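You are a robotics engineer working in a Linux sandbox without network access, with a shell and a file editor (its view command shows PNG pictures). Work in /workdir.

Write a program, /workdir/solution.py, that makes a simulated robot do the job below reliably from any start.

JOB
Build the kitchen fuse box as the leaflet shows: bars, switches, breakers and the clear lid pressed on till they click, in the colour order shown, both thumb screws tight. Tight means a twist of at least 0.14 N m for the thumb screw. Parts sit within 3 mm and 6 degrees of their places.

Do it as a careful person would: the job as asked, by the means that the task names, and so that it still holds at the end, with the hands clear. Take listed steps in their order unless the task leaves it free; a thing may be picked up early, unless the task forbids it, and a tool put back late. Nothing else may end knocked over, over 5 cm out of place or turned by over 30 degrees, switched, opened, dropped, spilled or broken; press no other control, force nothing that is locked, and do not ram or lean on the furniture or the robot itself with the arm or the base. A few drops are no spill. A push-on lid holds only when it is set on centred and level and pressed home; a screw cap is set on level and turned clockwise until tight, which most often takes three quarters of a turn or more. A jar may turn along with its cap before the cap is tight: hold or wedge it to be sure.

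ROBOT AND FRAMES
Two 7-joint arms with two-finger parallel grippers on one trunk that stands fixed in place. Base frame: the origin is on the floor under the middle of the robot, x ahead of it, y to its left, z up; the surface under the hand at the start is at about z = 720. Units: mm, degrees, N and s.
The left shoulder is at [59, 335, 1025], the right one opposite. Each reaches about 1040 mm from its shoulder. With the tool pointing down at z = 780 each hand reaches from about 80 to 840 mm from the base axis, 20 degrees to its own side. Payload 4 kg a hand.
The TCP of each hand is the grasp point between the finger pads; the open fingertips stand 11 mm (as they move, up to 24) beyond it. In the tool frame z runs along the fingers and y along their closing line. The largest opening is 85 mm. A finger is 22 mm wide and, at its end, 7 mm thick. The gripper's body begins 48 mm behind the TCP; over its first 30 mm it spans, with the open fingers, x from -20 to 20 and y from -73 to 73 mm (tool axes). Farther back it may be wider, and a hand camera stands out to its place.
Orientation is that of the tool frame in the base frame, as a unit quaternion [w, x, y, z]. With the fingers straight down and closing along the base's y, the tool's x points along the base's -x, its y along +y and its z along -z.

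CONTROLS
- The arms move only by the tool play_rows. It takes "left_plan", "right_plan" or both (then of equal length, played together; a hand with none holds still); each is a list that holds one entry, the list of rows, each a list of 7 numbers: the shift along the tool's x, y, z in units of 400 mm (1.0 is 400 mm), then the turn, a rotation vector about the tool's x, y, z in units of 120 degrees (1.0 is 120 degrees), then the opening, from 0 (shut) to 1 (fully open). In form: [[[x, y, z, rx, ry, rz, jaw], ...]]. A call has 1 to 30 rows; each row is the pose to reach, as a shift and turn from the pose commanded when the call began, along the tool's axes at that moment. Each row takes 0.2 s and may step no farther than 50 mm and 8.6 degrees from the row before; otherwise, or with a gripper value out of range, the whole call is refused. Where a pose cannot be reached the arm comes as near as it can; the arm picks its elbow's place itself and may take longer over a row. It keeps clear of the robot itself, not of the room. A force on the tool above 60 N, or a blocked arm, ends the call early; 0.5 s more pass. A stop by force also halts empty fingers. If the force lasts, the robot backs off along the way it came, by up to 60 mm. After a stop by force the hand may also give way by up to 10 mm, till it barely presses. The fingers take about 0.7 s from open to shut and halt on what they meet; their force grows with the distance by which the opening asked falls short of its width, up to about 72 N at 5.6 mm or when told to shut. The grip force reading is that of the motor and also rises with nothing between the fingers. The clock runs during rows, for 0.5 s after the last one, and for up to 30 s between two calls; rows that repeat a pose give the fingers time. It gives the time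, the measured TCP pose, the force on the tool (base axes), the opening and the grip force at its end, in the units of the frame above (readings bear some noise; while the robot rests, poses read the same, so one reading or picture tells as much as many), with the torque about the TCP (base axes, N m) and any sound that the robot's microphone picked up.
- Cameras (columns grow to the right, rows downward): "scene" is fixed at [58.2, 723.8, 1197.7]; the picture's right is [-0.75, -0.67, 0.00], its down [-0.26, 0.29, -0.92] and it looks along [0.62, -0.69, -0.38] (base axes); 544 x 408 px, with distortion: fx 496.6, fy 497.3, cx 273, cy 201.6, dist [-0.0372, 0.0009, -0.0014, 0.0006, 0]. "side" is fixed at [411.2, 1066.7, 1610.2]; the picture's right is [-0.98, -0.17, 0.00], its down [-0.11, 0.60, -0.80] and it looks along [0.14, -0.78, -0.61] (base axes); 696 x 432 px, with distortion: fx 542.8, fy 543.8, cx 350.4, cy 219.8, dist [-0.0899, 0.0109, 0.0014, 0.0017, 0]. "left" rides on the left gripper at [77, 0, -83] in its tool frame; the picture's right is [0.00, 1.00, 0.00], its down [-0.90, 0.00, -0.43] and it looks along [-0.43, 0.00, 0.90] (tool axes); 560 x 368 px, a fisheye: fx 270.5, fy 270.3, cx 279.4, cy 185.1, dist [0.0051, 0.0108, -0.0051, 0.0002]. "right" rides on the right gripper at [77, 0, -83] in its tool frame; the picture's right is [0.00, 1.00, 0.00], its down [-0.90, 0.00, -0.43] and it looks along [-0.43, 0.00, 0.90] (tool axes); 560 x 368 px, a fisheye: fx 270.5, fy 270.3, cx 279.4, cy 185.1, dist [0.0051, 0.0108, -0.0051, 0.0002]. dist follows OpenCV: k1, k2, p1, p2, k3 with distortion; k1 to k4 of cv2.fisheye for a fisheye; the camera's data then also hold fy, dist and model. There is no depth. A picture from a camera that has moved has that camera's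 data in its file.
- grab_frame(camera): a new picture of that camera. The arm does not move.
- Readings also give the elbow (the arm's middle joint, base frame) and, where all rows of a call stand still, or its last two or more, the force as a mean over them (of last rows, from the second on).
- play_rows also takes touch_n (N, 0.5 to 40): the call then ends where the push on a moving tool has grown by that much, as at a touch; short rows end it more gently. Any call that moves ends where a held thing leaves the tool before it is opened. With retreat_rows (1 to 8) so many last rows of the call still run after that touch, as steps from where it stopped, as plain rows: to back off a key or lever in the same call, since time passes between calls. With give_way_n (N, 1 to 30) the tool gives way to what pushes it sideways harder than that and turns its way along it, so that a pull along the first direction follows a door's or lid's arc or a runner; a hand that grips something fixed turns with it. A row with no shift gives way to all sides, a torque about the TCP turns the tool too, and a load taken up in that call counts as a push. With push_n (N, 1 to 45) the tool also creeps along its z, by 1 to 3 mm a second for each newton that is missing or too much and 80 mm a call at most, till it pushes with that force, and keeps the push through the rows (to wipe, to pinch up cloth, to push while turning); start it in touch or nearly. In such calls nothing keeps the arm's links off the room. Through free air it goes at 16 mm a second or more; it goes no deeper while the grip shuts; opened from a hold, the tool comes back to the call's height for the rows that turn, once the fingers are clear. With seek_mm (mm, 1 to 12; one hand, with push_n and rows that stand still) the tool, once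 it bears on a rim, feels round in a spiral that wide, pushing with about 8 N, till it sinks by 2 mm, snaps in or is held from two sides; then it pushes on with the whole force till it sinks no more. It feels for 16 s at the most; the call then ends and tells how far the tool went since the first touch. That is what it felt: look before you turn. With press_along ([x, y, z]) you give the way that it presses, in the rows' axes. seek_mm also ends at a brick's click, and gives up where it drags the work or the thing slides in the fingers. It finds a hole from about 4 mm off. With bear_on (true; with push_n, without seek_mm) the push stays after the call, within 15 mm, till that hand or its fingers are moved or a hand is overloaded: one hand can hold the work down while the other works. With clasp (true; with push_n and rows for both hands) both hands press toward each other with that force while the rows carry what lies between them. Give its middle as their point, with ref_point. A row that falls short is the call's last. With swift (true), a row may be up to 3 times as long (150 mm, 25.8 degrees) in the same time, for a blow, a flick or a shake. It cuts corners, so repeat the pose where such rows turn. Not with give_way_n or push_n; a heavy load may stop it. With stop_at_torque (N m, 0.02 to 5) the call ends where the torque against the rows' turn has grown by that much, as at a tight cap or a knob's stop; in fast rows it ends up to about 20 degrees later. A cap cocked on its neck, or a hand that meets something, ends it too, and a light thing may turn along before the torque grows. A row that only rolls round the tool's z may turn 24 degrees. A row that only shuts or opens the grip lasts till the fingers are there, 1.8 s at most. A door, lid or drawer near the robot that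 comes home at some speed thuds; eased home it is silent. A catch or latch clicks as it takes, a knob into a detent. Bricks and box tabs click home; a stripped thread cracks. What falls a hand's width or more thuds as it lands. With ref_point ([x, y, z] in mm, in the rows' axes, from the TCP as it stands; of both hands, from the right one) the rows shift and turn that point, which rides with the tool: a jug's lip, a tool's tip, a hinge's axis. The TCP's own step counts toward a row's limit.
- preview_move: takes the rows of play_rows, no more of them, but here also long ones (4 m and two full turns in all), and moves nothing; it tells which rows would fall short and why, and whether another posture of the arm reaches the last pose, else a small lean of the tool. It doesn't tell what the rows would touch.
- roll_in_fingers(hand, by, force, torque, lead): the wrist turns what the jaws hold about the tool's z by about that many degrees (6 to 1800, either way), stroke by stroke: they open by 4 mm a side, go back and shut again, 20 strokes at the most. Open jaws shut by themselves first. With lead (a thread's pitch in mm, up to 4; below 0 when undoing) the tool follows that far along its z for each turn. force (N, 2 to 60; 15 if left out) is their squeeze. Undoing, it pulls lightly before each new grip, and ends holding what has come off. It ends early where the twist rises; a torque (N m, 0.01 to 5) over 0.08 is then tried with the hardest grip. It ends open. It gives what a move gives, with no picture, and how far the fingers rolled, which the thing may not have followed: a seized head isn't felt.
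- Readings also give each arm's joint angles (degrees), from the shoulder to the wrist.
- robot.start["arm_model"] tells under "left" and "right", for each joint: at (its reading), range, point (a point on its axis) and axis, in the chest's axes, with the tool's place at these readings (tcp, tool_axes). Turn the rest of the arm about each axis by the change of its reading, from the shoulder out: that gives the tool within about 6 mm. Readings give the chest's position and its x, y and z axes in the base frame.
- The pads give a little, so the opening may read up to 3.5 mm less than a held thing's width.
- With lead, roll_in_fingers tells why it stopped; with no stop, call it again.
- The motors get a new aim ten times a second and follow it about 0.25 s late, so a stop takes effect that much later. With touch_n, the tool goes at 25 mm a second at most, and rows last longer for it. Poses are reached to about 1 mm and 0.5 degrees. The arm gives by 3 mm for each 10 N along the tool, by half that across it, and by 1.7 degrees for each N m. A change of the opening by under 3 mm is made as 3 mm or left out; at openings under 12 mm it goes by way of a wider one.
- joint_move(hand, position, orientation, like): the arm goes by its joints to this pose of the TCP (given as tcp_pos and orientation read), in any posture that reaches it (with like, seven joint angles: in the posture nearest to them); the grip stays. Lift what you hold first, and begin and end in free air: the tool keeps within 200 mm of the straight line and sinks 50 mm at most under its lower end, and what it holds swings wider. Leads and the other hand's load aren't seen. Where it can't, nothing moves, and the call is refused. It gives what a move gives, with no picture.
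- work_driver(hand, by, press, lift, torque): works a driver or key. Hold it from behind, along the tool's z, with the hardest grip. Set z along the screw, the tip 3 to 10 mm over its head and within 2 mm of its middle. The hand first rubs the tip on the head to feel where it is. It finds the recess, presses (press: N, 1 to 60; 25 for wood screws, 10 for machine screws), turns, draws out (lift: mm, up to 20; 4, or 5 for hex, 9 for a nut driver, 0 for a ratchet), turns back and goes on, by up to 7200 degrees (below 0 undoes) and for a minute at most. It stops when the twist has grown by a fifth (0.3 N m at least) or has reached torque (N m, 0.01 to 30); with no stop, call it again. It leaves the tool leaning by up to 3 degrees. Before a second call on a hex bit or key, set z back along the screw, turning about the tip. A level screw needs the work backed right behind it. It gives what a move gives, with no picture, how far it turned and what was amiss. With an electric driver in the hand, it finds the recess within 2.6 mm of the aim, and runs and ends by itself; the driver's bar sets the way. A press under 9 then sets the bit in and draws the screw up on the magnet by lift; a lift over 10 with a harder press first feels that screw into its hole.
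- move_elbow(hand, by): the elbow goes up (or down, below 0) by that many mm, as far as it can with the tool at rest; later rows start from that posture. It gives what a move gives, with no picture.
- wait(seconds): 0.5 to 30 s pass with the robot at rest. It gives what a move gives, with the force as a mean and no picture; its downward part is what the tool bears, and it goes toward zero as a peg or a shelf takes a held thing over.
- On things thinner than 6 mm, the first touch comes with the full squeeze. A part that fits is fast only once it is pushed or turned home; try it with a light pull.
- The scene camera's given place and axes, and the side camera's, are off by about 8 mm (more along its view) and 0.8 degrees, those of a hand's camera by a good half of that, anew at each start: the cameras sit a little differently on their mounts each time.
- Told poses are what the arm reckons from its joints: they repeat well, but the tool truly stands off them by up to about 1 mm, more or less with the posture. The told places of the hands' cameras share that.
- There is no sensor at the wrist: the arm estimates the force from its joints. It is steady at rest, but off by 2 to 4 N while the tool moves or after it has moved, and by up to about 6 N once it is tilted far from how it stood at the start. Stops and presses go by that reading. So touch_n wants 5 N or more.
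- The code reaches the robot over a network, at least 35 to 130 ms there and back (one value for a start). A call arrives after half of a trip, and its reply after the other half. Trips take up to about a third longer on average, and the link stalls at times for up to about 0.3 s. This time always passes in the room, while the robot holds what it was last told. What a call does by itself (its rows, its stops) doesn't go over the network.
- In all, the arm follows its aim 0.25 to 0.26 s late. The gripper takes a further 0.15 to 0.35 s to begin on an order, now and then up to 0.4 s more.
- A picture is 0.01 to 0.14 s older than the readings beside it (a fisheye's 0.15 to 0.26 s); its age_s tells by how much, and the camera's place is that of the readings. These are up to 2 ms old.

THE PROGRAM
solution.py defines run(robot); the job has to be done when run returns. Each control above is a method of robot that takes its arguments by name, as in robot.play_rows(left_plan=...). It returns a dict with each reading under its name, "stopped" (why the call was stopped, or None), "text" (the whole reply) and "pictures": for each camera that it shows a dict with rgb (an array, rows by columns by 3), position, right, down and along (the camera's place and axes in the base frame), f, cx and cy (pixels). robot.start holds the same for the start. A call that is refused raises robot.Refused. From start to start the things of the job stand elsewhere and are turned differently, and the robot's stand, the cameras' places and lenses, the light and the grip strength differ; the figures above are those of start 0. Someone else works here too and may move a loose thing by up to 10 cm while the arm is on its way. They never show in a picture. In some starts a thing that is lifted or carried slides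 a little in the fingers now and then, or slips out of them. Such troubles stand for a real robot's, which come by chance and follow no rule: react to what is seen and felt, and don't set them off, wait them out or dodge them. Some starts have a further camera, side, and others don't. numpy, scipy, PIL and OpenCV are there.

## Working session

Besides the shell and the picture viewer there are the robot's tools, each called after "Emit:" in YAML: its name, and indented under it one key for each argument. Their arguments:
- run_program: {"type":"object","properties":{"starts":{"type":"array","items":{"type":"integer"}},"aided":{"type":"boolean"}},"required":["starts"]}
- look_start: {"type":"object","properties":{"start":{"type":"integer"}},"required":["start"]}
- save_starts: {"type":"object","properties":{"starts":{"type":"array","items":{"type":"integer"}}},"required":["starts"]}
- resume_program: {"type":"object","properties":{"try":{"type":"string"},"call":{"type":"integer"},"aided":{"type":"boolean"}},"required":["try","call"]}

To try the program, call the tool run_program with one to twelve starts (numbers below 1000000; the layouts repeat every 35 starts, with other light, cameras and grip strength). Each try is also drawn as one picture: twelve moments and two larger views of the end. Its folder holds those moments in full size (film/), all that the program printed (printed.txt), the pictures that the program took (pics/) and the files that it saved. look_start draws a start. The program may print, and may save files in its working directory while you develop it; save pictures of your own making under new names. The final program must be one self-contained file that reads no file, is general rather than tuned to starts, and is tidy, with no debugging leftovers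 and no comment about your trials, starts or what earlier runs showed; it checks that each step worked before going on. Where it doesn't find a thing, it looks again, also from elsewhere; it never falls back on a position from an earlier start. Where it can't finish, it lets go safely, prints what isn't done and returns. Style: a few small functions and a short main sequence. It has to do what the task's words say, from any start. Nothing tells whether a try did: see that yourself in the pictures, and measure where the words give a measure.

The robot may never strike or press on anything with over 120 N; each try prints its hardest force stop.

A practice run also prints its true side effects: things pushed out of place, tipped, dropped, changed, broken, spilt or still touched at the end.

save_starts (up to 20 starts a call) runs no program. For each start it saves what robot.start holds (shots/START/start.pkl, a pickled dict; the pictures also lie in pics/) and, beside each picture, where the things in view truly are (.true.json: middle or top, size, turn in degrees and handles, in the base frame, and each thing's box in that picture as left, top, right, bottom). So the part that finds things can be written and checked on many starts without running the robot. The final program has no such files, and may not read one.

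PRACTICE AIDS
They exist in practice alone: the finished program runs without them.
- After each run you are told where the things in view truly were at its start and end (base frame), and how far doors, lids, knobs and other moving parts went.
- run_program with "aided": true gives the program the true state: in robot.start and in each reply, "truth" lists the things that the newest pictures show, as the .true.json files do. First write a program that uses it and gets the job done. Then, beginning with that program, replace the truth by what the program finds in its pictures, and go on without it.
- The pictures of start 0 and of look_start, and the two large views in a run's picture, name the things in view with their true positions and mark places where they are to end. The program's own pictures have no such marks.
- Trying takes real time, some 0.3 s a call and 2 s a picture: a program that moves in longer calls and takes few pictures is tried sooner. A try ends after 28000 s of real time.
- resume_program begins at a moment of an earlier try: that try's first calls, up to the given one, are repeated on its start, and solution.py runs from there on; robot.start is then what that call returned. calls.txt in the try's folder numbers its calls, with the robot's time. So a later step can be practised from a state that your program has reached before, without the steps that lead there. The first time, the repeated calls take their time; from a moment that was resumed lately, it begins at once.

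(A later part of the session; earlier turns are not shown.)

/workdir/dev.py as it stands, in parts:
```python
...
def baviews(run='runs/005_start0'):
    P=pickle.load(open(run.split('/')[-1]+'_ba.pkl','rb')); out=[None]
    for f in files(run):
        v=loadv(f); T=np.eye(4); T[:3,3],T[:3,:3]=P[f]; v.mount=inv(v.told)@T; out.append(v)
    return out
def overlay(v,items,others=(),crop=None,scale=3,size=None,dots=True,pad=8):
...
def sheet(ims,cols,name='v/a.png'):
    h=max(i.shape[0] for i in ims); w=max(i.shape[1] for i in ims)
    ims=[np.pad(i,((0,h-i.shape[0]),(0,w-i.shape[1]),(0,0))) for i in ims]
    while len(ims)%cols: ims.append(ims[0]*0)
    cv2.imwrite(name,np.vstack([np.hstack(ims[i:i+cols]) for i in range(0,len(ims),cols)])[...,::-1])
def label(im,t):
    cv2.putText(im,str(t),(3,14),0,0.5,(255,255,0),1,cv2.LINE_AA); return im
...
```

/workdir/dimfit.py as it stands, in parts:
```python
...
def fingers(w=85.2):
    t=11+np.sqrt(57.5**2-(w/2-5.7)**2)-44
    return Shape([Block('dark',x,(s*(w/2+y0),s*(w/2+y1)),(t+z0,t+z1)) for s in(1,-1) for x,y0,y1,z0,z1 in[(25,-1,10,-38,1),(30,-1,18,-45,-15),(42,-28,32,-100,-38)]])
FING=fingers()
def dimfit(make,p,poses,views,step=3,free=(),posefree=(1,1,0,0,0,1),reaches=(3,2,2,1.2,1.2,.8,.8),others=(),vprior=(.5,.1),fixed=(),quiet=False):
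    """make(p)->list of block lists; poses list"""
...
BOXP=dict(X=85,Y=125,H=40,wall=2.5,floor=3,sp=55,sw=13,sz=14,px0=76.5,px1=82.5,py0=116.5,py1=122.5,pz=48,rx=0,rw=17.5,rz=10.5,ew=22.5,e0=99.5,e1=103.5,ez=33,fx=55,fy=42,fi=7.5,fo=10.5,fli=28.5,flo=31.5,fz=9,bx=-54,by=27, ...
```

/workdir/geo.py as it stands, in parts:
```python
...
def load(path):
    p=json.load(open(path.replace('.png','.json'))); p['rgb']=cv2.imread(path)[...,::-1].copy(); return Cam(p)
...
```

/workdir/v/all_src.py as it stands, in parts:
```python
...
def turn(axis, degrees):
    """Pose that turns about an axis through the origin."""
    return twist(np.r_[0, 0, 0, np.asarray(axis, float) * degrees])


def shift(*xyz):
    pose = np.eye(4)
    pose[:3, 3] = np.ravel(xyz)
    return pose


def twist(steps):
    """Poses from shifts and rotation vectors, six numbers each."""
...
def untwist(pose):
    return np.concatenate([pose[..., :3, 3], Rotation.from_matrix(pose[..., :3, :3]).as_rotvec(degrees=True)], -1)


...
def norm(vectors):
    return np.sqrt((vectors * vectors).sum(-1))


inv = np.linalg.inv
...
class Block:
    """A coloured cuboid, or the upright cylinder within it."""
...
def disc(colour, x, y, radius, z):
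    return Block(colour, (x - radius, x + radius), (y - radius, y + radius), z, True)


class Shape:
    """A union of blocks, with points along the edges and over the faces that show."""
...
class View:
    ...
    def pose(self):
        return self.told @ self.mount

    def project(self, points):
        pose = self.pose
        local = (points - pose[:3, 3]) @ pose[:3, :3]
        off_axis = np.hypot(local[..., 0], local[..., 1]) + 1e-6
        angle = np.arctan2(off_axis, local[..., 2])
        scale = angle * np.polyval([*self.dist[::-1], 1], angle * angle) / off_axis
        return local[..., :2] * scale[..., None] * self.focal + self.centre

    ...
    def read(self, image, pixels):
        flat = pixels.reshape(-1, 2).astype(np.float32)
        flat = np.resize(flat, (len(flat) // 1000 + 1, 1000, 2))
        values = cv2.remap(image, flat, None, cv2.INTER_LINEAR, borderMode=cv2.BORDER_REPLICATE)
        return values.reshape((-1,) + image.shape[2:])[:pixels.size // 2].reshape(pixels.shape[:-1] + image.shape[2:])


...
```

View /workdir/v/a.png

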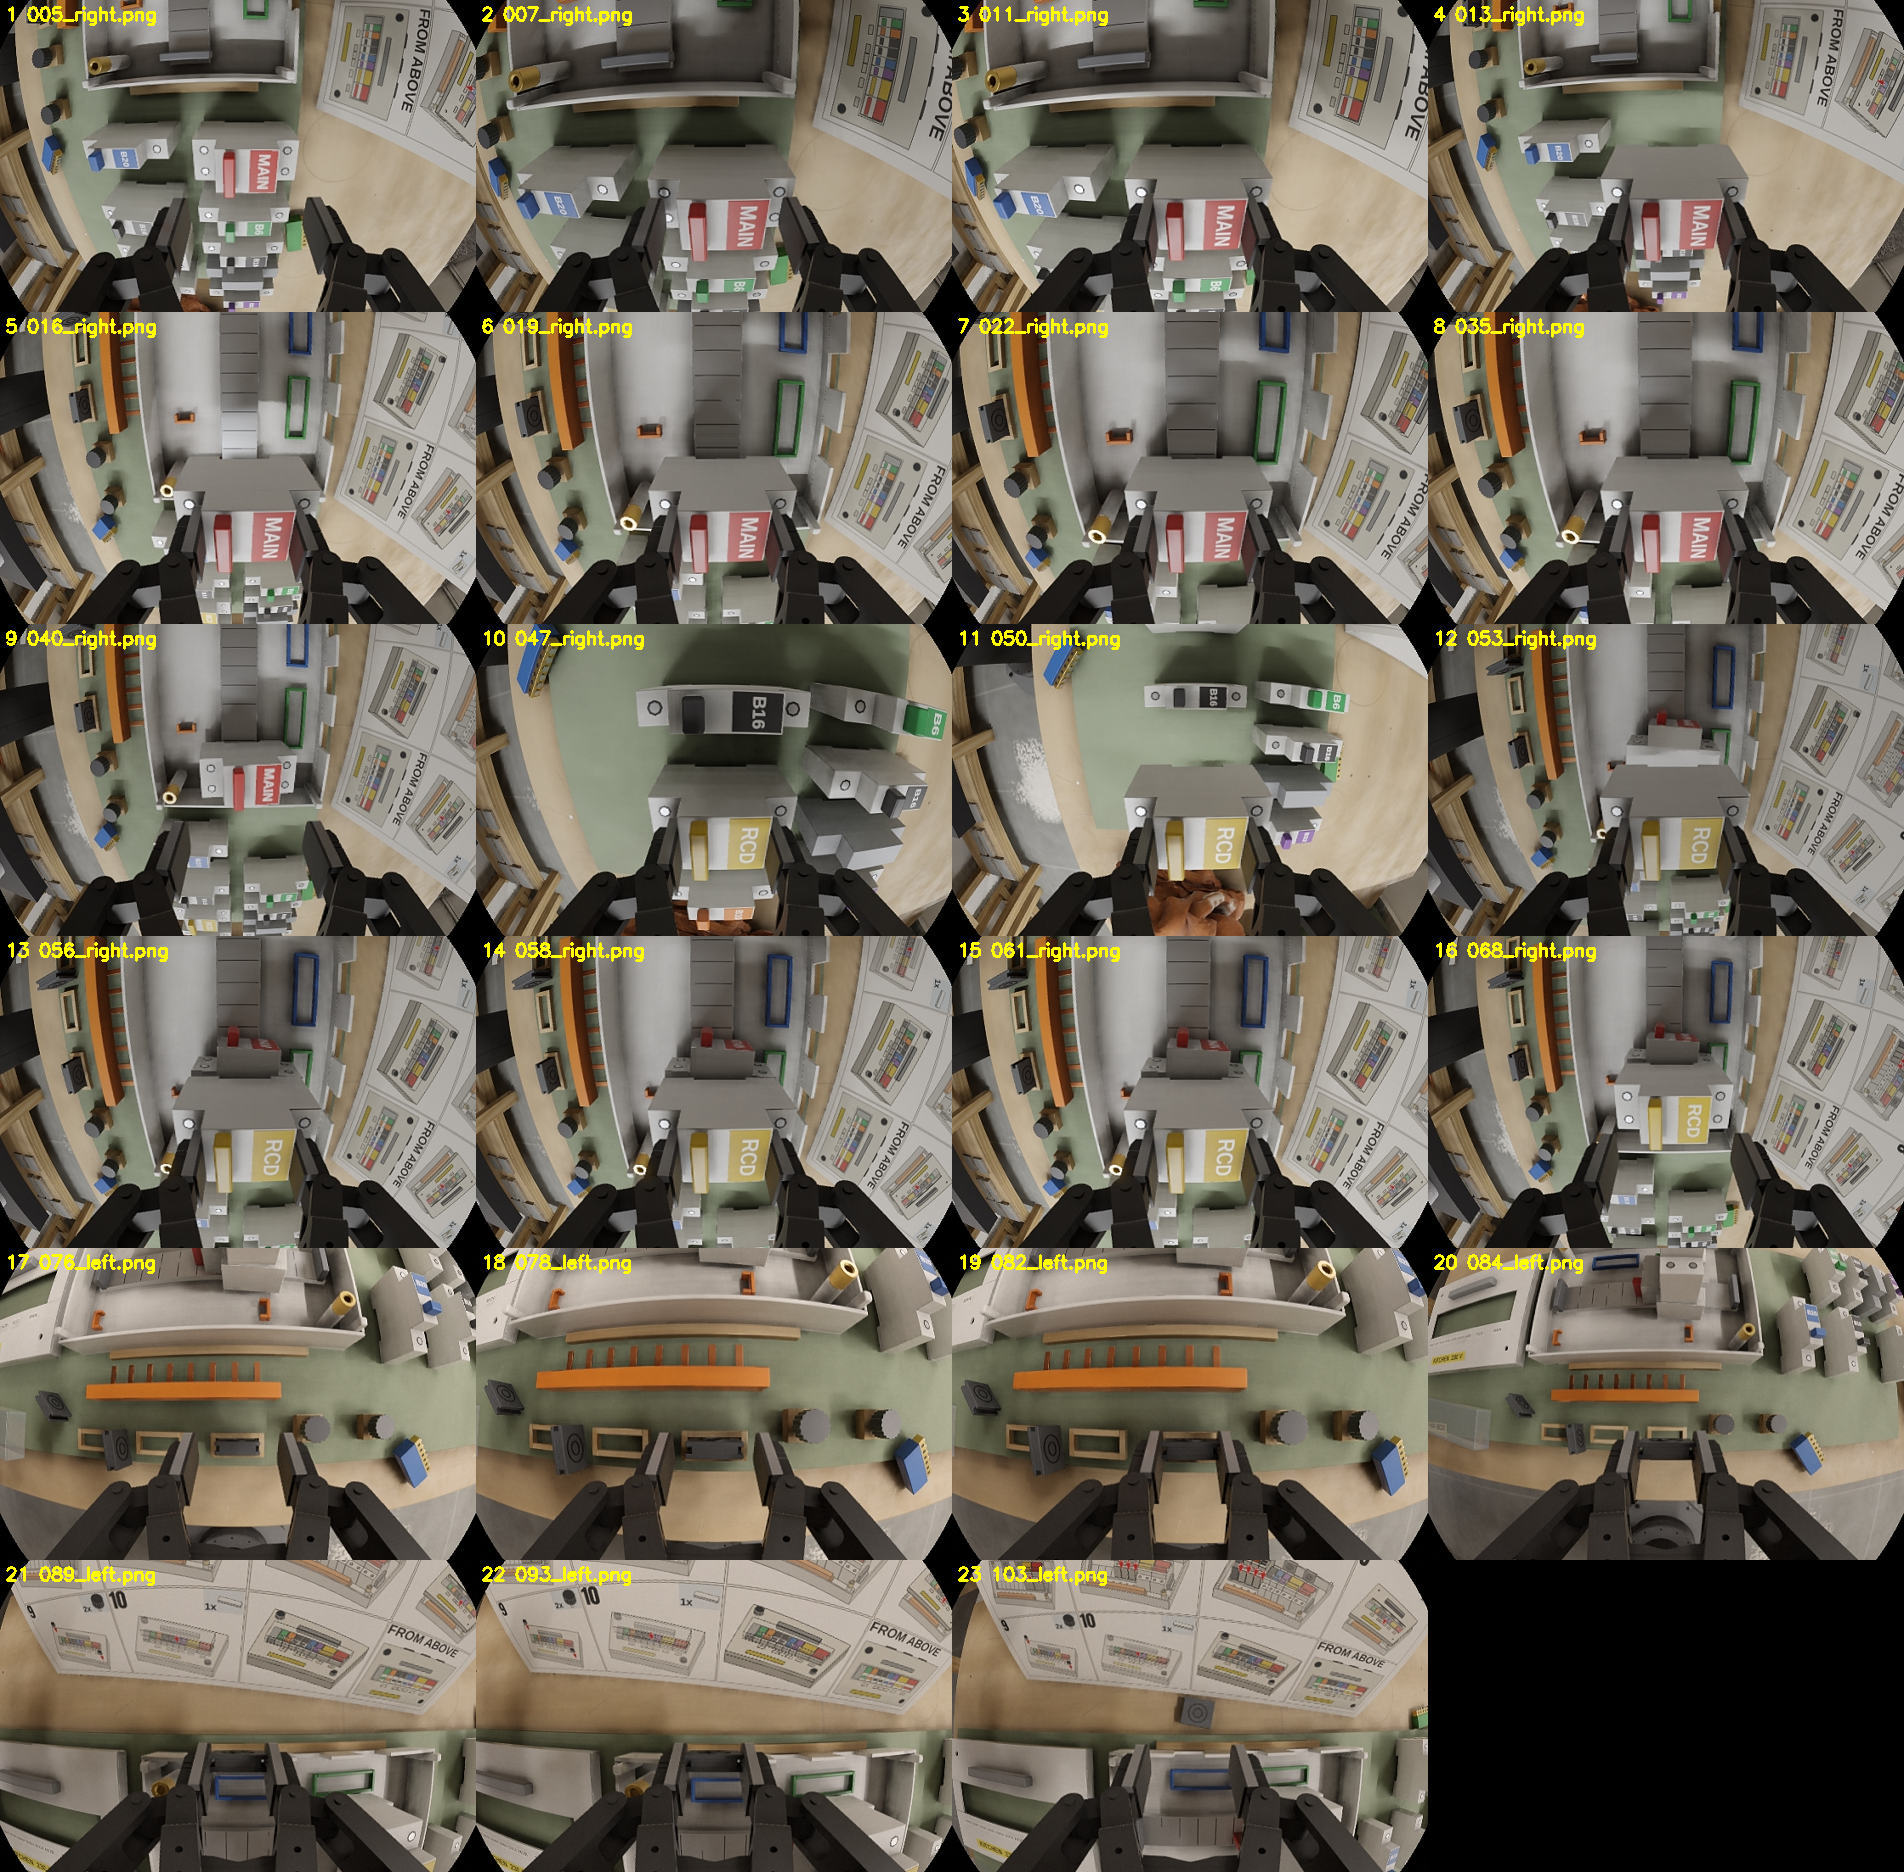

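```bash
cd /workdir && python3 ba.py runs/011_start0 && cat > t1.py <<'EOF'
exec(open('/workdir/dimfit.py').read())
V=baviews('runs/011_start0'); print(len(V))
sheet([label(cv2.resize(v.rgb.astype(np.uint8),None,fx=.67,fy=.67),i) for i,v in enumerate(V) if v and i<22],5,'v/b.png')
vs=[V[i] for i in (1,2,3,4,5,6,7,9,15,16,17,18)]; m0=[v.mount.copy() for v in vs]
P=dict(BOXP,e0=102.3,e1=106.3,ez=30,ew=20,pz=52,fx=56,fz=10,bx=-53,by=27.7,bz=12,bli=80.5,blo=83.5,qr=6.5,q0=40,q1=56,px0=76,px1=82,py0=116,py1=122)
p,T,S=dimfit(boxblocks,P,[shift(709,10,732)],vs,posefree=(1,1,1,1,1,1),vprior=(1.5,.3),fixed=list(P),reaches=(4,3,2,1.2))
p,T,S=dimfit(boxblocks,P,T,vs,posefree=(1,1,1,1,1,1),vprior=(1.,.2),fixed=('Y','rz'),reaches=(1.2,1.2,.8,.8,.8))
for v,w in zip(vs,m0): print(untwist(v.mount),untwist(inv(w)@v.mount))
pickle.dump({v.name:v.mount for v in vs},open('v/m11.pkl','wb'))
sheet([overlay(V[i],[(S[0],T[0])],[(FING,V[i].tool)],size=(950,640)) for i in (2,6,5,17)],2)
EOF
python3 t1.py
```

```text
65 2293
[ 0.86 -0.34 -7.35 -0.58 -0.22 -0.14]
[ 0.05 -0.03 -6.34 -0.51 -0.11 -0.12]
[0.25 0.31 0.29 0.04 0.03 0.03] 0.5743875858360626
31 744
[-5.67 -4.05  2.02 -0.17  0.12  0.08]
[-5.03 -3.68  2.18  0.01  0.07  0.06]
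[0.22 0.11 0.24 0.02 0.03 0.03] 0.5456745445201339
28
 | med 0.36
[707.77  10.6  731.05  -0.04  -0.18   0.01]
X=85.00, H=40.04, wall=2.97, floor=3.84, sp=55.06, sw=13.22, sz=14.24, px0=74.64, px1=80.92, py0=115.07, py1=120.53, pz=51.75, rx=-0.00, rw=17.39, ew=19.71, e0=102.15, e1=108.00, ez=29.49, fx=56.09, fy=42.00, fi=7.54, fo=10.23, fli=28.52, flo=31.13, fz=9.51, bx=-53.02, by=27.86, bi=6.61, bo=9.26, bli=80.72, blo=83.25, ble=75.04, bz=11.84, qx=64.07, qy=105.04, qr=6.66, q0=41.17(0.3), q1=55.61 | med 0.23
[707.73  10.47 731.19  -0.06  -0.16   0.01]
[ 0.7  -0.26 -5.86 -0.56 -0.06 -0.12] [ 0.37  0.06  0.56 -0.06 -0.03  0.01]
[ 0.75  0.44 -5.98 -0.38 -0.17 -0.16] [ 0.57  0.42  0.61  0.05 -0.11 -0.04]
[ 0.42 -0.37 -5.99 -0.49 -0.06 -0.1 ] [ 0.11 -0.26  0.76  0.01  0.04  0.01]
[ 0.3  -0.35 -5.65 -0.51 -0.07 -0.12] [-0.11 -0.11  0.74 -0.02  0.04 -0.02]
[-0.12  0.16 -5.89 -0.45  0.02 -0.14] [-0.17  0.12  0.45  0.08  0.16  0.03]
[-0.35 -0.49 -5.82 -0.66 -0.05 -0.11] [-0.3  -0.13  0.54 -0.14  0.08  0.02]
[-0.37  0.72 -5.22 -0.51 -0.11 -0.14] [0.02 0.39 0.71 0.02 0.05 0.01]
[ 0.23 -0.26 -5.87 -0.67 -0.11 -0.08] [ 0.43 -0.19  0.12 -0.13  0.04  0.03]
[-5.14 -4.42  1.48 -0.03 -0.07  0.02] [-0.   -0.66 -0.77 -0.   -0.11 -0.01]
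[-4.36 -3.65  1.1   0.23 -0.02 -0.  ] [ 0.35  0.1  -1.2   0.22 -0.05 -0.05]
[-5.02 -4.23  1.24 -0.04  0.28  0.07] [ 0.17 -0.66 -0.81  0.02  0.25 -0.07]
[-5.49 -3.72  1.14  0.18  0.    0.05] [-0.63  0.17 -1.46  0.13 -0.08  0.  ]
```

View /workdir/v/a.png

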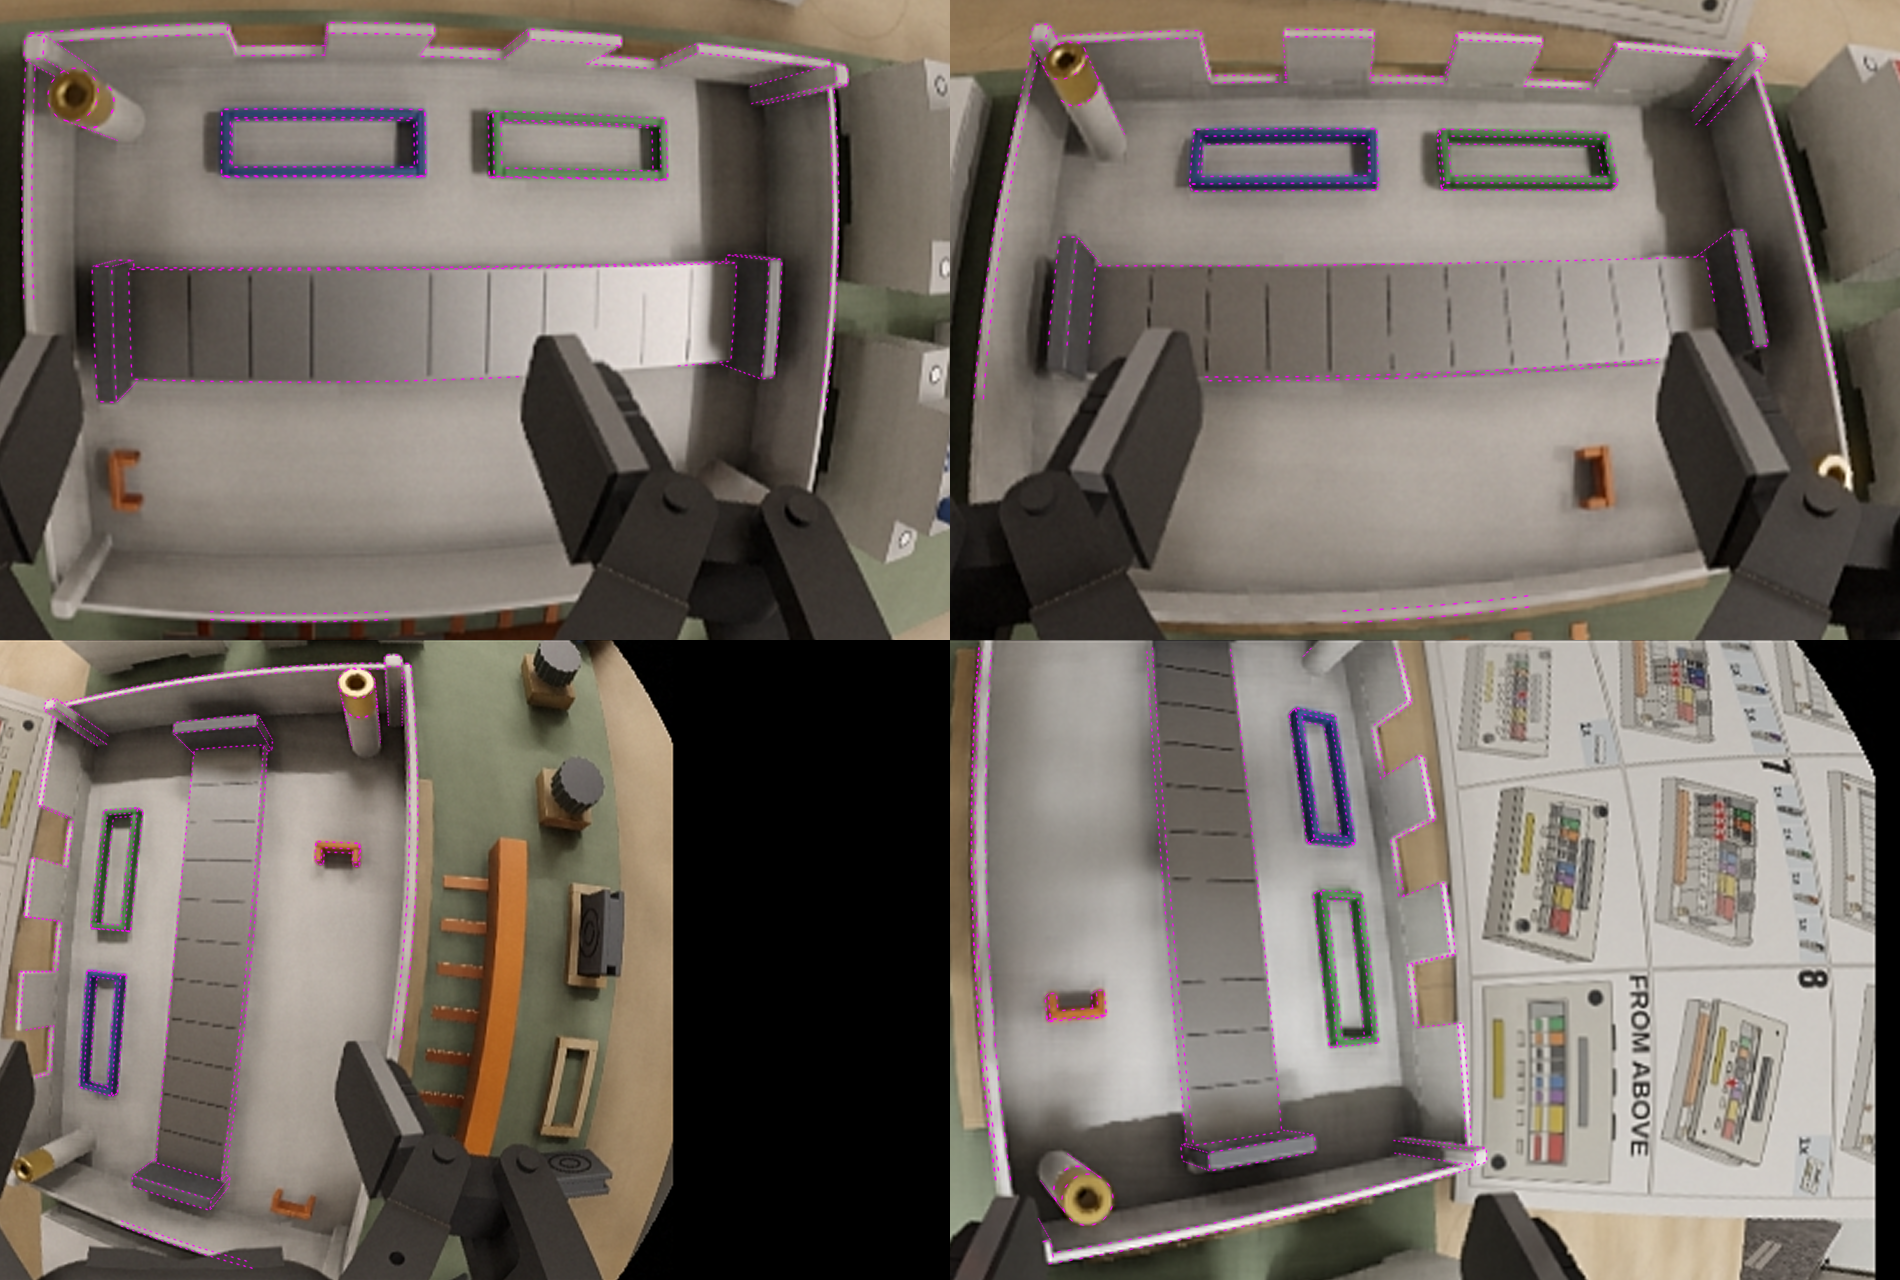

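```bash
cd /workdir && cat > t3.py <<'EOF'
exec(open('/workdir/dev.py').read())
V=baviews('runs/011_start0'); W=baviews()
def zoom(v,p,r,size=420):
    u=v.project(np.array([p],float))[0]; k=r*270/norm(np.array(p)-v.pose[:3,3]); c=(int(u[0]-k),int(u[1]-k),int(u[0]+k),int(u[1]+k))
    return overlay(v,[(Shape([Block('a',2,2,2)]),shift(p))],crop=c,size=(size,size),dots=False)
ims=[zoom(V[8],(570,158,746),28),zoom(V[9],(535,81,746),28),zoom(V[9],(540,-18,746),28),zoom(W[17],(535,81,746),28),
zoom(V[8],(545,-70,750),26),zoom(V[9],(545,-70,750),26),zoom(V[20],(516,-193,737),38),zoom(V[21],(516,-193,737),38),
zoom(V[19],(755,-365,770),60),zoom(V[19],(653,-365,770),60),zoom(V[18],(755,-175,770),60),zoom(V[8],(592,0,743),45)]
sheet(ims,4)
sheet([cv2.resize(V[i].rgb.astype(np.uint8)[:290,30:530],None,fx=1.8,fy=1.8,interpolation=cv2.INTER_CUBIC) for i in (10,11,13,14)],2,'v/b.png')
EOF
python3 t3.py
```

```text
(no output)
```

View /workdir/v/a.png

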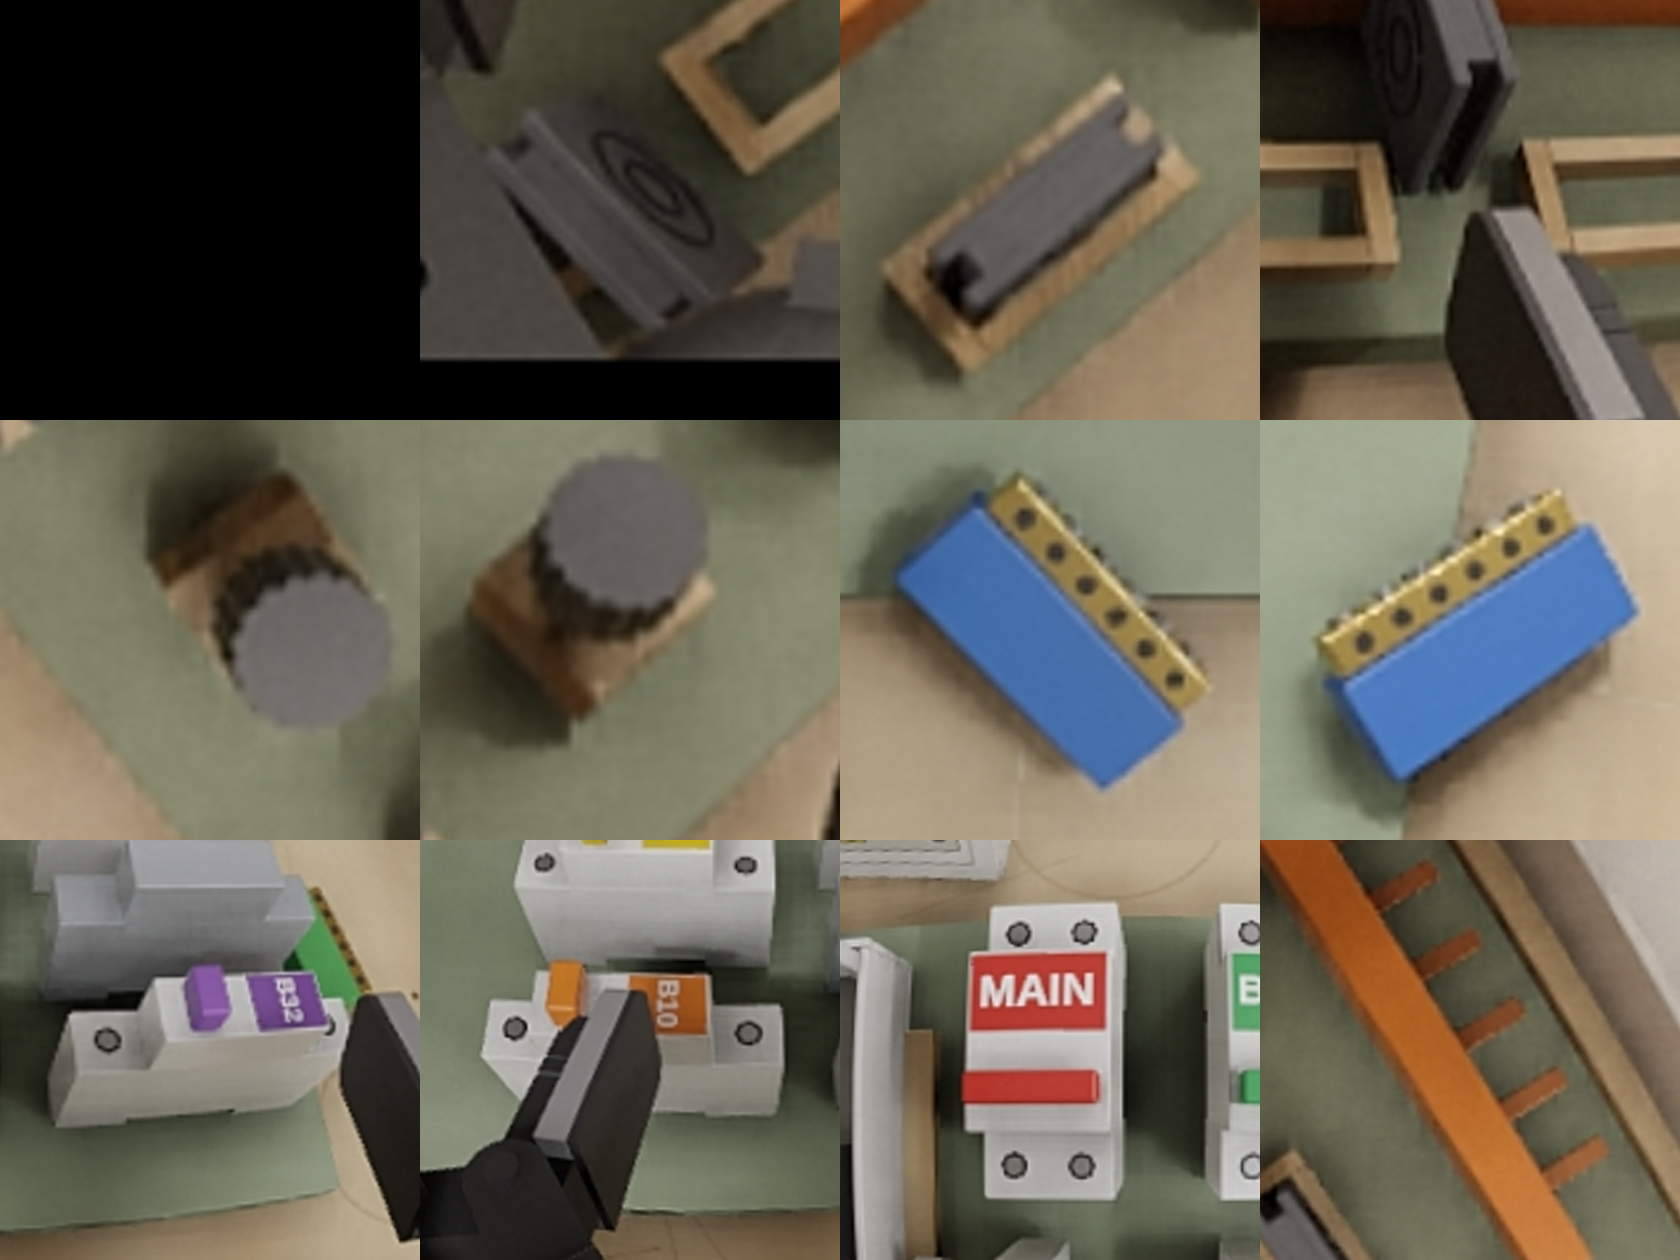

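View /workdir/v/b.png

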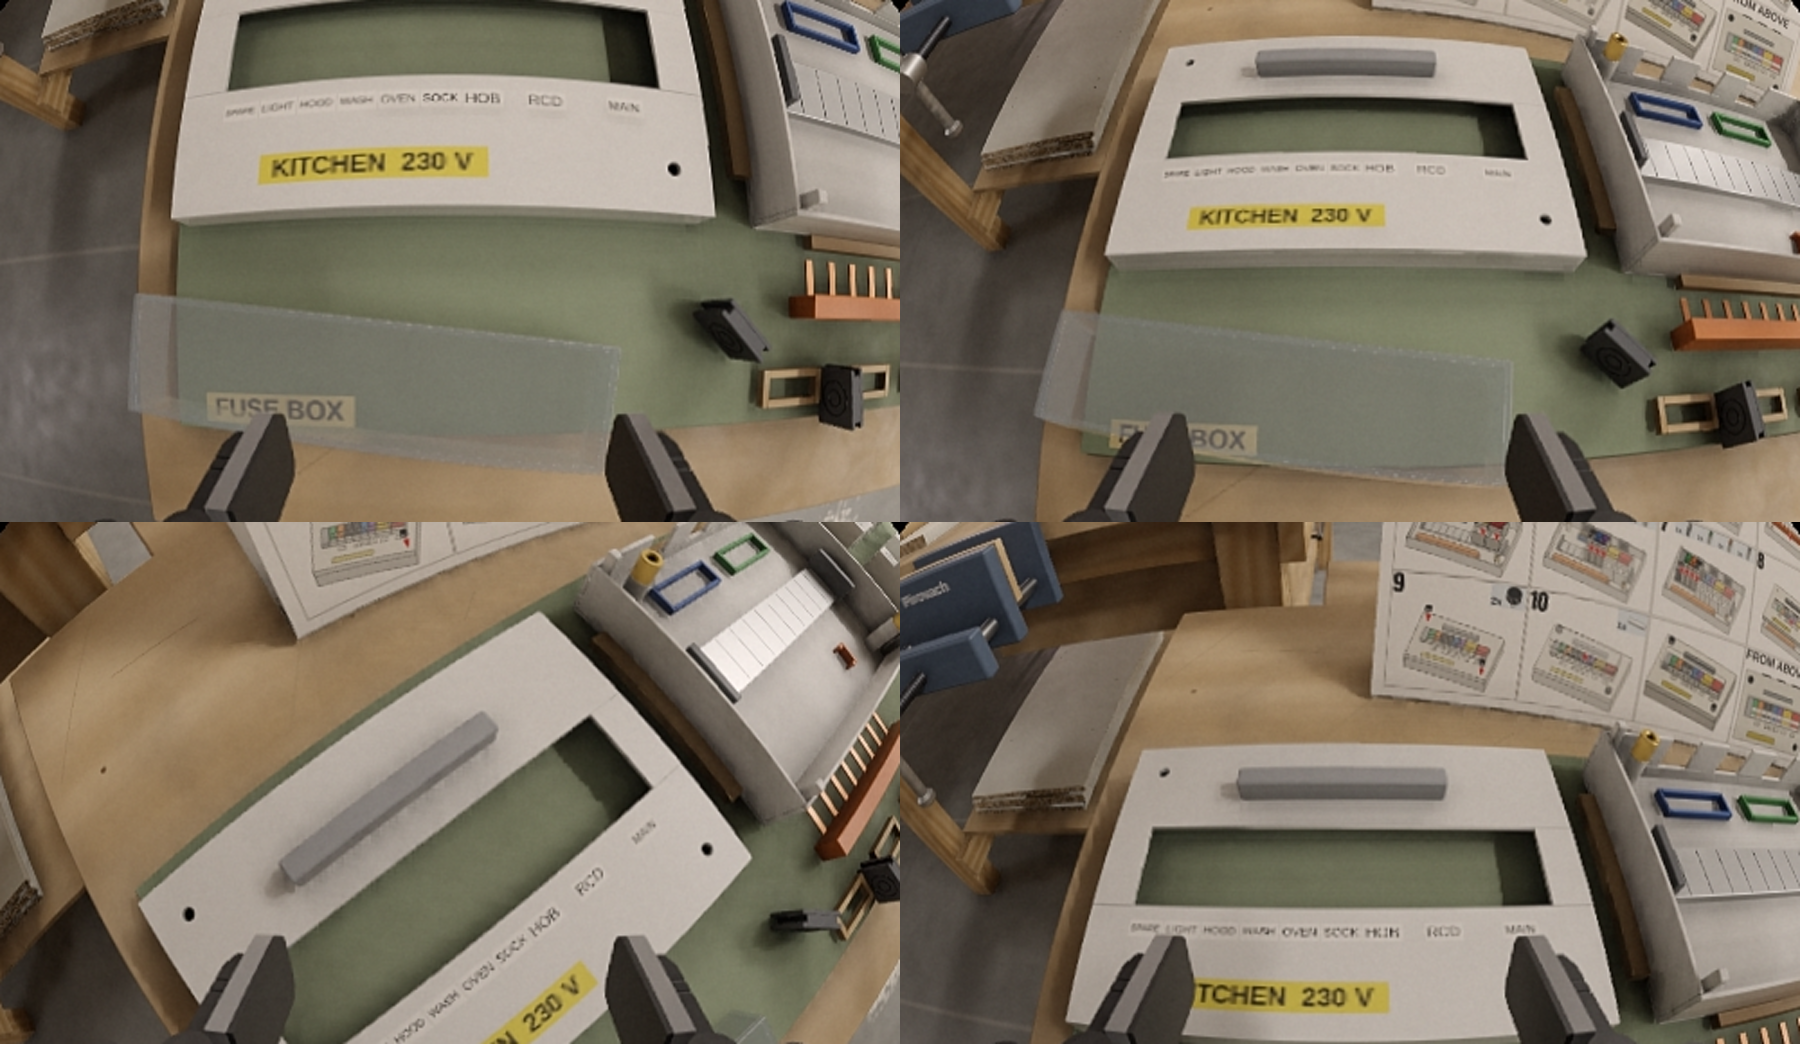

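```bash
cd /workdir && python3 - <<'EOF'
s=open('dimfit.py').read()
s=s.replace("[(25,-1,10,-38,1),(30,-1,18,-45,-15),(42,-28,32,-100,-38)]","[(25,-1,10,-38,1),(30,2,18,-45,-15),(42,-6,32,-60,-40),(42,-20,32,-75,-60)]")
s+='''
def G(p): return type('P',(),p)
def modblocks(p,w,c):
    g=G(p); B=Block; k=(w-18)/2; col='white' if c else 'grey'; W=2*(g.w+k)
    bl=[B(col,2*g.L,W,(g.nz,g.sh)),B(col,2*g.nose,W,(g.sh,g.top))]+[B(col,(s*g.nx,s*g.L),W,(0,g.nz)) for s in(1,-1)]
    if c:
        bl+=[B(c,(g.t0,g.t1),2*(g.tw+k),(g.top,g.tz)),B(c,(g.l0,g.l1),2*(g.lw+k),(g.top,g.top+.1))]
        bl+=[disc('steel',s*g.dx,y,g.dr,(g.sh,g.sh+.1)) for s in(1,-1) for y in((0,) if w<20 else(9,-9))]
    return bl
MODP=dict(w=9,L=41,nz=4,sh=50,nose=22.5,top=67,nx=18,t0=-17,t1=-9,tw=6,tz=77,l0=2,l1=21,lw=8,dx=32,dr=3)
def barblocks(p,c='blue'):
    g=G(p); return [Block(c,2*g.w,2*g.L,(0,g.h)),Block('brass',2*g.bw,2*g.bl,(g.h,g.top))]
BARP=dict(w=7,L=28,h=20,bw=5,bl=27,top=27)
def busblocks(p):
    g=G(p); return [Block('orange',2*g.w,2*g.L,(0,g.h))]+[Block('copper',(g.w,g.tl),((k-3.5)*g.pitch-g.tw,(k-3.5)*g.pitch+g.tw),(g.z0,g.z1)) for k in range(8)]
BUSP=dict(w=6,L=80,h=22,tl=26,pitch=18.6,tw=2,z0=1,z1=3)
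def groblocks(p):
    g=G(p); return [Block('dark',(s*g.i,s*g.o),2*g.w,(0,g.h)) for s in(1,-1)]+[Block('dark',2*g.i,2*g.cw,(g.cz,g.h))]
GROP=dict(i=2,o=5,w=16,h=29,cw=13,cz=3)
def scrblocks(p):
    g=G(p); return [disc('dark',0,0,g.r,(g.k0,g.k1)),disc('steel',0,0,g.sr,(0,g.k0))]
SCRP=dict(r=10,k0=14,k1=30,sr=3)
def covblocks(p):
    g=G(p); B=Block; z=(g.top-3,g.top)
    bl=[B('white',(s*g.wx,s*g.X),2*g.Y,z) for s in(1,-1)]+[B('white',2*g.wx,(s*g.wy,s*g.Y),z) for s in(1,-1)]
    bl+=[B('white',(s*(g.X-3),s*g.X),2*g.Y,(0,g.top-3)) for s in(1,-1)]+[B('white',2*g.X,(s*(g.Y-3),s*g.Y),(0,g.top-3)) for s in(1,-1)]
    bl+=[B('grey',(g.h0,g.h1),2*g.hl,(g.top,g.hz)),B('yellow',(g.l0,g.l1),(g.ly0,g.ly1),(g.top,g.top+.1))]+[disc('dark',s*g.qx,s*g.qy,g.qr,(g.top,g.top+.1)) for s in(1,-1)]
    return bl
COVP=dict(X=85,Y=125,top=19,wx=23.5,wy=103,h0=43,h1=55,hl=50,hz=34,l0=-70,l1=-56,ly0=-20,ly1=80,qx=64,qy=105,qr=3)
def lidblocks(p):
    g=G(p); return [Block('clear',2*g.X,2*g.Y,(0,g.top)),Block('tag',(g.l0,g.l1),(g.ly0,g.ly1),(g.top,g.top+.1))]
LIDP=dict(X=26,Y=105,top=22,l0=-22,l1=-10,ly0=3,ly1=65)
def holdblocks(p):
    g=G(p); return [Block('wood',(s*g.i,s*g.o),2*g.lo,(0,g.h)) for s in(1,-1)]+[Block('wood',2*g.o,(s*g.li,s*g.lo),(0,g.h)) for s in(1,-1)]
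HOLDP=dict(i=5.5,o=9,li=16.5,lo=20,h=6)
def standblocks(p):
    g=G(p); return [Block('wood',2*g.w,2*g.w,(0,g.h))]
STANDP=dict(w=10,h=14)
'''
open('dimfit.py','w').write(s)
EOF
cat > t4.py <<'EOF'
exec(open('/workdir/dimfit.py').read())
V=baviews('runs/011_start0'); W=baviews()
for v in V[1:15]: v.mount=v.mount@twist([0,0,.6,0,0,0])
for v in V[15:]: v.mount=v.mount@twist([0,0,-1,0,0,0])
ims=[]; F=(1,1,1,1,1,1); R=(4,3,2,2,1.2,1.2,.8,.8)
def show(vs,S,T,n=2): 
    for v in vs[:n]: ims.append(overlay(v,list(zip(S,T)),[(FING,v.tool)],size=(470,380)))
mods=[(755,-175,36,'red'),(755,-230,18,'green'),(755,-275,18,'dark'),(755,-320,18,None),(755,-365,18,'purple'),(653,-165,18,'blue'),(653,-235,18,'dark'),(653,-300,36,'yellow'),(653,-365,18,'orange')]
vs=[V[19],V[18],V[15],V[16]]+[W[i] for i in(24,25,26,27,28,30)]
mk=lambda p:[modblocks(p,w,c) for x,y,w,c in mods]
p,T,S=dimfit(mk,MODP,[shift(x,y,731.5) for x,y,w,c in mods],vs,posefree=(0,)*6,fixed=list(MODP),vprior=(3,.4),reaches=(6,4,3,2),quiet=True)
p,T,S=dimfit(mk,MODP,T,vs,posefree=(0,)*6,vprior=(1,.2),reaches=(2,1.2,1.2,.8,.8)); show(vs,S,T)
vs=[V[20],V[21],W[29],W[30]]; T0=shift(516,-193,737)@turn(Z,44-90)@turn(Y,76)@shift(0,0,-14)
p,T,S=dimfit(lambda p:[barblocks(p)],BARP,[T0],vs,posefree=F,fixed=list(BARP),vprior=(1,.2),reaches=(6,4,3,2),quiet=True)
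p,T,S=dimfit(lambda p:[barblocks(p)],BARP,T,vs,posefree=F,vprior=(1,.2),reaches=R[2:],fixed=('L',)); show(vs,S,T)
vs=[V[i] for i in(8,9,7,5,4)]+[W[i] for i in (18,19)]
mk=lambda p:[busblocks(p)]
p,T,S=dimfit(mk,BUSP,[shift(582,30,731.5)],vs,vprior=(1,.2),reaches=R,fixed=('pitch',)); show(vs,S,T)
mk=lambda p:[groblocks(p),holdblocks({k[2:]:p[k] for k in p if k[:2]=='h_'}),holdblocks({k[2:]:p[k] for k in p if k[:2]=='h_'})]
p,T,S=dimfit(mk,dict(GROP,**{'h_'+k:v for k,v in HOLDP.items()}),[shift(540,-18,731.5),shift(540,-18,731.5),shift(540,44,731.5)],vs,vprior=(.5,.1),reaches=R[1:]); show(vs,S,T)
mk=lambda p:[scrblocks(p),scrblocks(p),standblocks(p),standblocks(p)]
vs+=[V[20],V[21]]
p,T,S=dimfit(mk,dict(SCRP,k0=17,k1=33,**STANDP),[shift(545,-70,731.5),shift(545,-130,731.5)]*2,vs,vprior=(.5,.1),posefree=(1,1,0,0,0,0),reaches=R); show(vs,S,T)
vs=[V[i] for i in(13,14,12,11,10)]+[W[i] for i in(11,12,14,15)]
p,T,S=dimfit(lambda p:[covblocks(p)],COVP,[shift(707,293,731.5)],vs,vprior=(1,.2),reaches=(8,6)+R); show(vs,S,T)
vs=[V[i] for i in(10,11,12)]+[W[i] for i in(13,14,15,16,17)]
for v,uv in((V[10],[(30+137/1.8,294/1.8),(30+620/1.8,348/1.8),(30+603/1.8,474/1.8),(30+130/1.8,410/1.8)]),): 
    import geo; c=geo.load(v.name); c.pos,c.R=v.pose[:3,3],v.pose[:3,:3]; q=c.onz(np.array(uv),753); print(q)
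d=q[0]-q[1]+q[3]-q[2]
p,T,S=dimfit(lambda p:[lidblocks(p)],LIDP,[shift(*q.mean(0)[:2],731.5)@turn(Z,np.degrees(np.arctan2(-d[0],d[1])))],vs,vprior=(1,.2),reaches=(6,)+R); show(vs,S,T); ims+=[overlay(v,list(zip(S,T)),[(FING,v.tool)],size=(470,380)) for v in vs[-3:-1]]
sheet(ims,4)
EOF
python3 t4.py
```

```text
w=8.77, L=40.92, nz=4.54, sh=48.74, nose=22.45, top=66.75, nx=18.08, t0=-15.71, t1=-8.50, tw=6.21, tz=76.13, l0=2.06, l1=21.22, lw=7.58, dx=31.96, dr=3.37 | med 0.27
[ 755.  -175.   731.5    0.     0.     0. ]
[ 755.  -230.   731.5    0.     0.     0. ]
[ 755.  -275.   731.5    0.     0.     0. ]
[ 755.  -320.   731.5    0.     0.     0. ]
[ 755.  -365.   731.5    0.     0.     0. ]
[ 653.  -165.   731.5    0.     0.     0. ]
[ 653.  -235.   731.5    0.     0.     0. ]
[ 653.  -300.   731.5    0.     0.     0. ]
[ 653.  -365.   731.5    0.     0.     0. ]
w=6.43(0.9), h=19.91, bw=5.96(1.0), bl=25.68, top=27.19 | med 0.16
[ 506.66 -182.8   729.98   42.35   66.68  -28.42]
w=5.90, L=80.15, h=21.00, tl=26.01, tw=2.53, z0=0.22(4.0), z1=0.20(0.3) | med 0.2
[583.2   30.76 731.5    0.     0.     0.01]
i=2.10, o=4.91, w=15.73, h=27.98(0.3), cw=12.52(0.3), cz=5.28(4.0), h_i=5.55, h_o=9.75, h_li=16.91, h_lo=21.09, h_h=5.52 | med 0.26
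[541.15 -17.2  731.5    0.     0.    -0.22]
[541.25 -17.51 731.5    0.     0.     0.04]
[541.2   46.64 731.5    0.     0.    -0.01]
r=8.94, k0=14.09(0.5), k1=33.66(0.4), sr=3.00(4.0), w=7.54, h=11.19(0.4) | med 0.52
[548.71 -70.77 731.5    0.     0.     0.  ]
[ 549.17 -130.47  731.5     0.      0.      0.  ]
[550.56 -71.62 731.5    0.     0.     0.  ]
[ 550.4  -132.03  731.5     0.      0.      0.  ]
X=85.24, Y=125.36, top=18.50, wx=23.54, wy=102.58, h0=40.71, h1=52.28, hl=54.22, hz=31.98, l0=-69.89, l1=-62.11, ly0=-19.79, ly1=80.20(0.3), qx=63.94, qy=104.55(0.3), qr=2.32 | med 0.19
[708.56 293.22 731.5    0.     0.     0.05]
[[588.35 433.49 753.  ]
 [563.87 218.31 753.  ]
 [509.78 223.73 753.  ]
 [534.04 439.79 753.  ]]
X=26.62, Y=105.90(0.3), top=27.89(0.4), l0=-23.91(0.3), l1=-9.97, ly0=3.44(0.5), ly1=62.79(0.5) | med 0.25
[550.48 328.48 731.5    0.     0.    -6.47]
```

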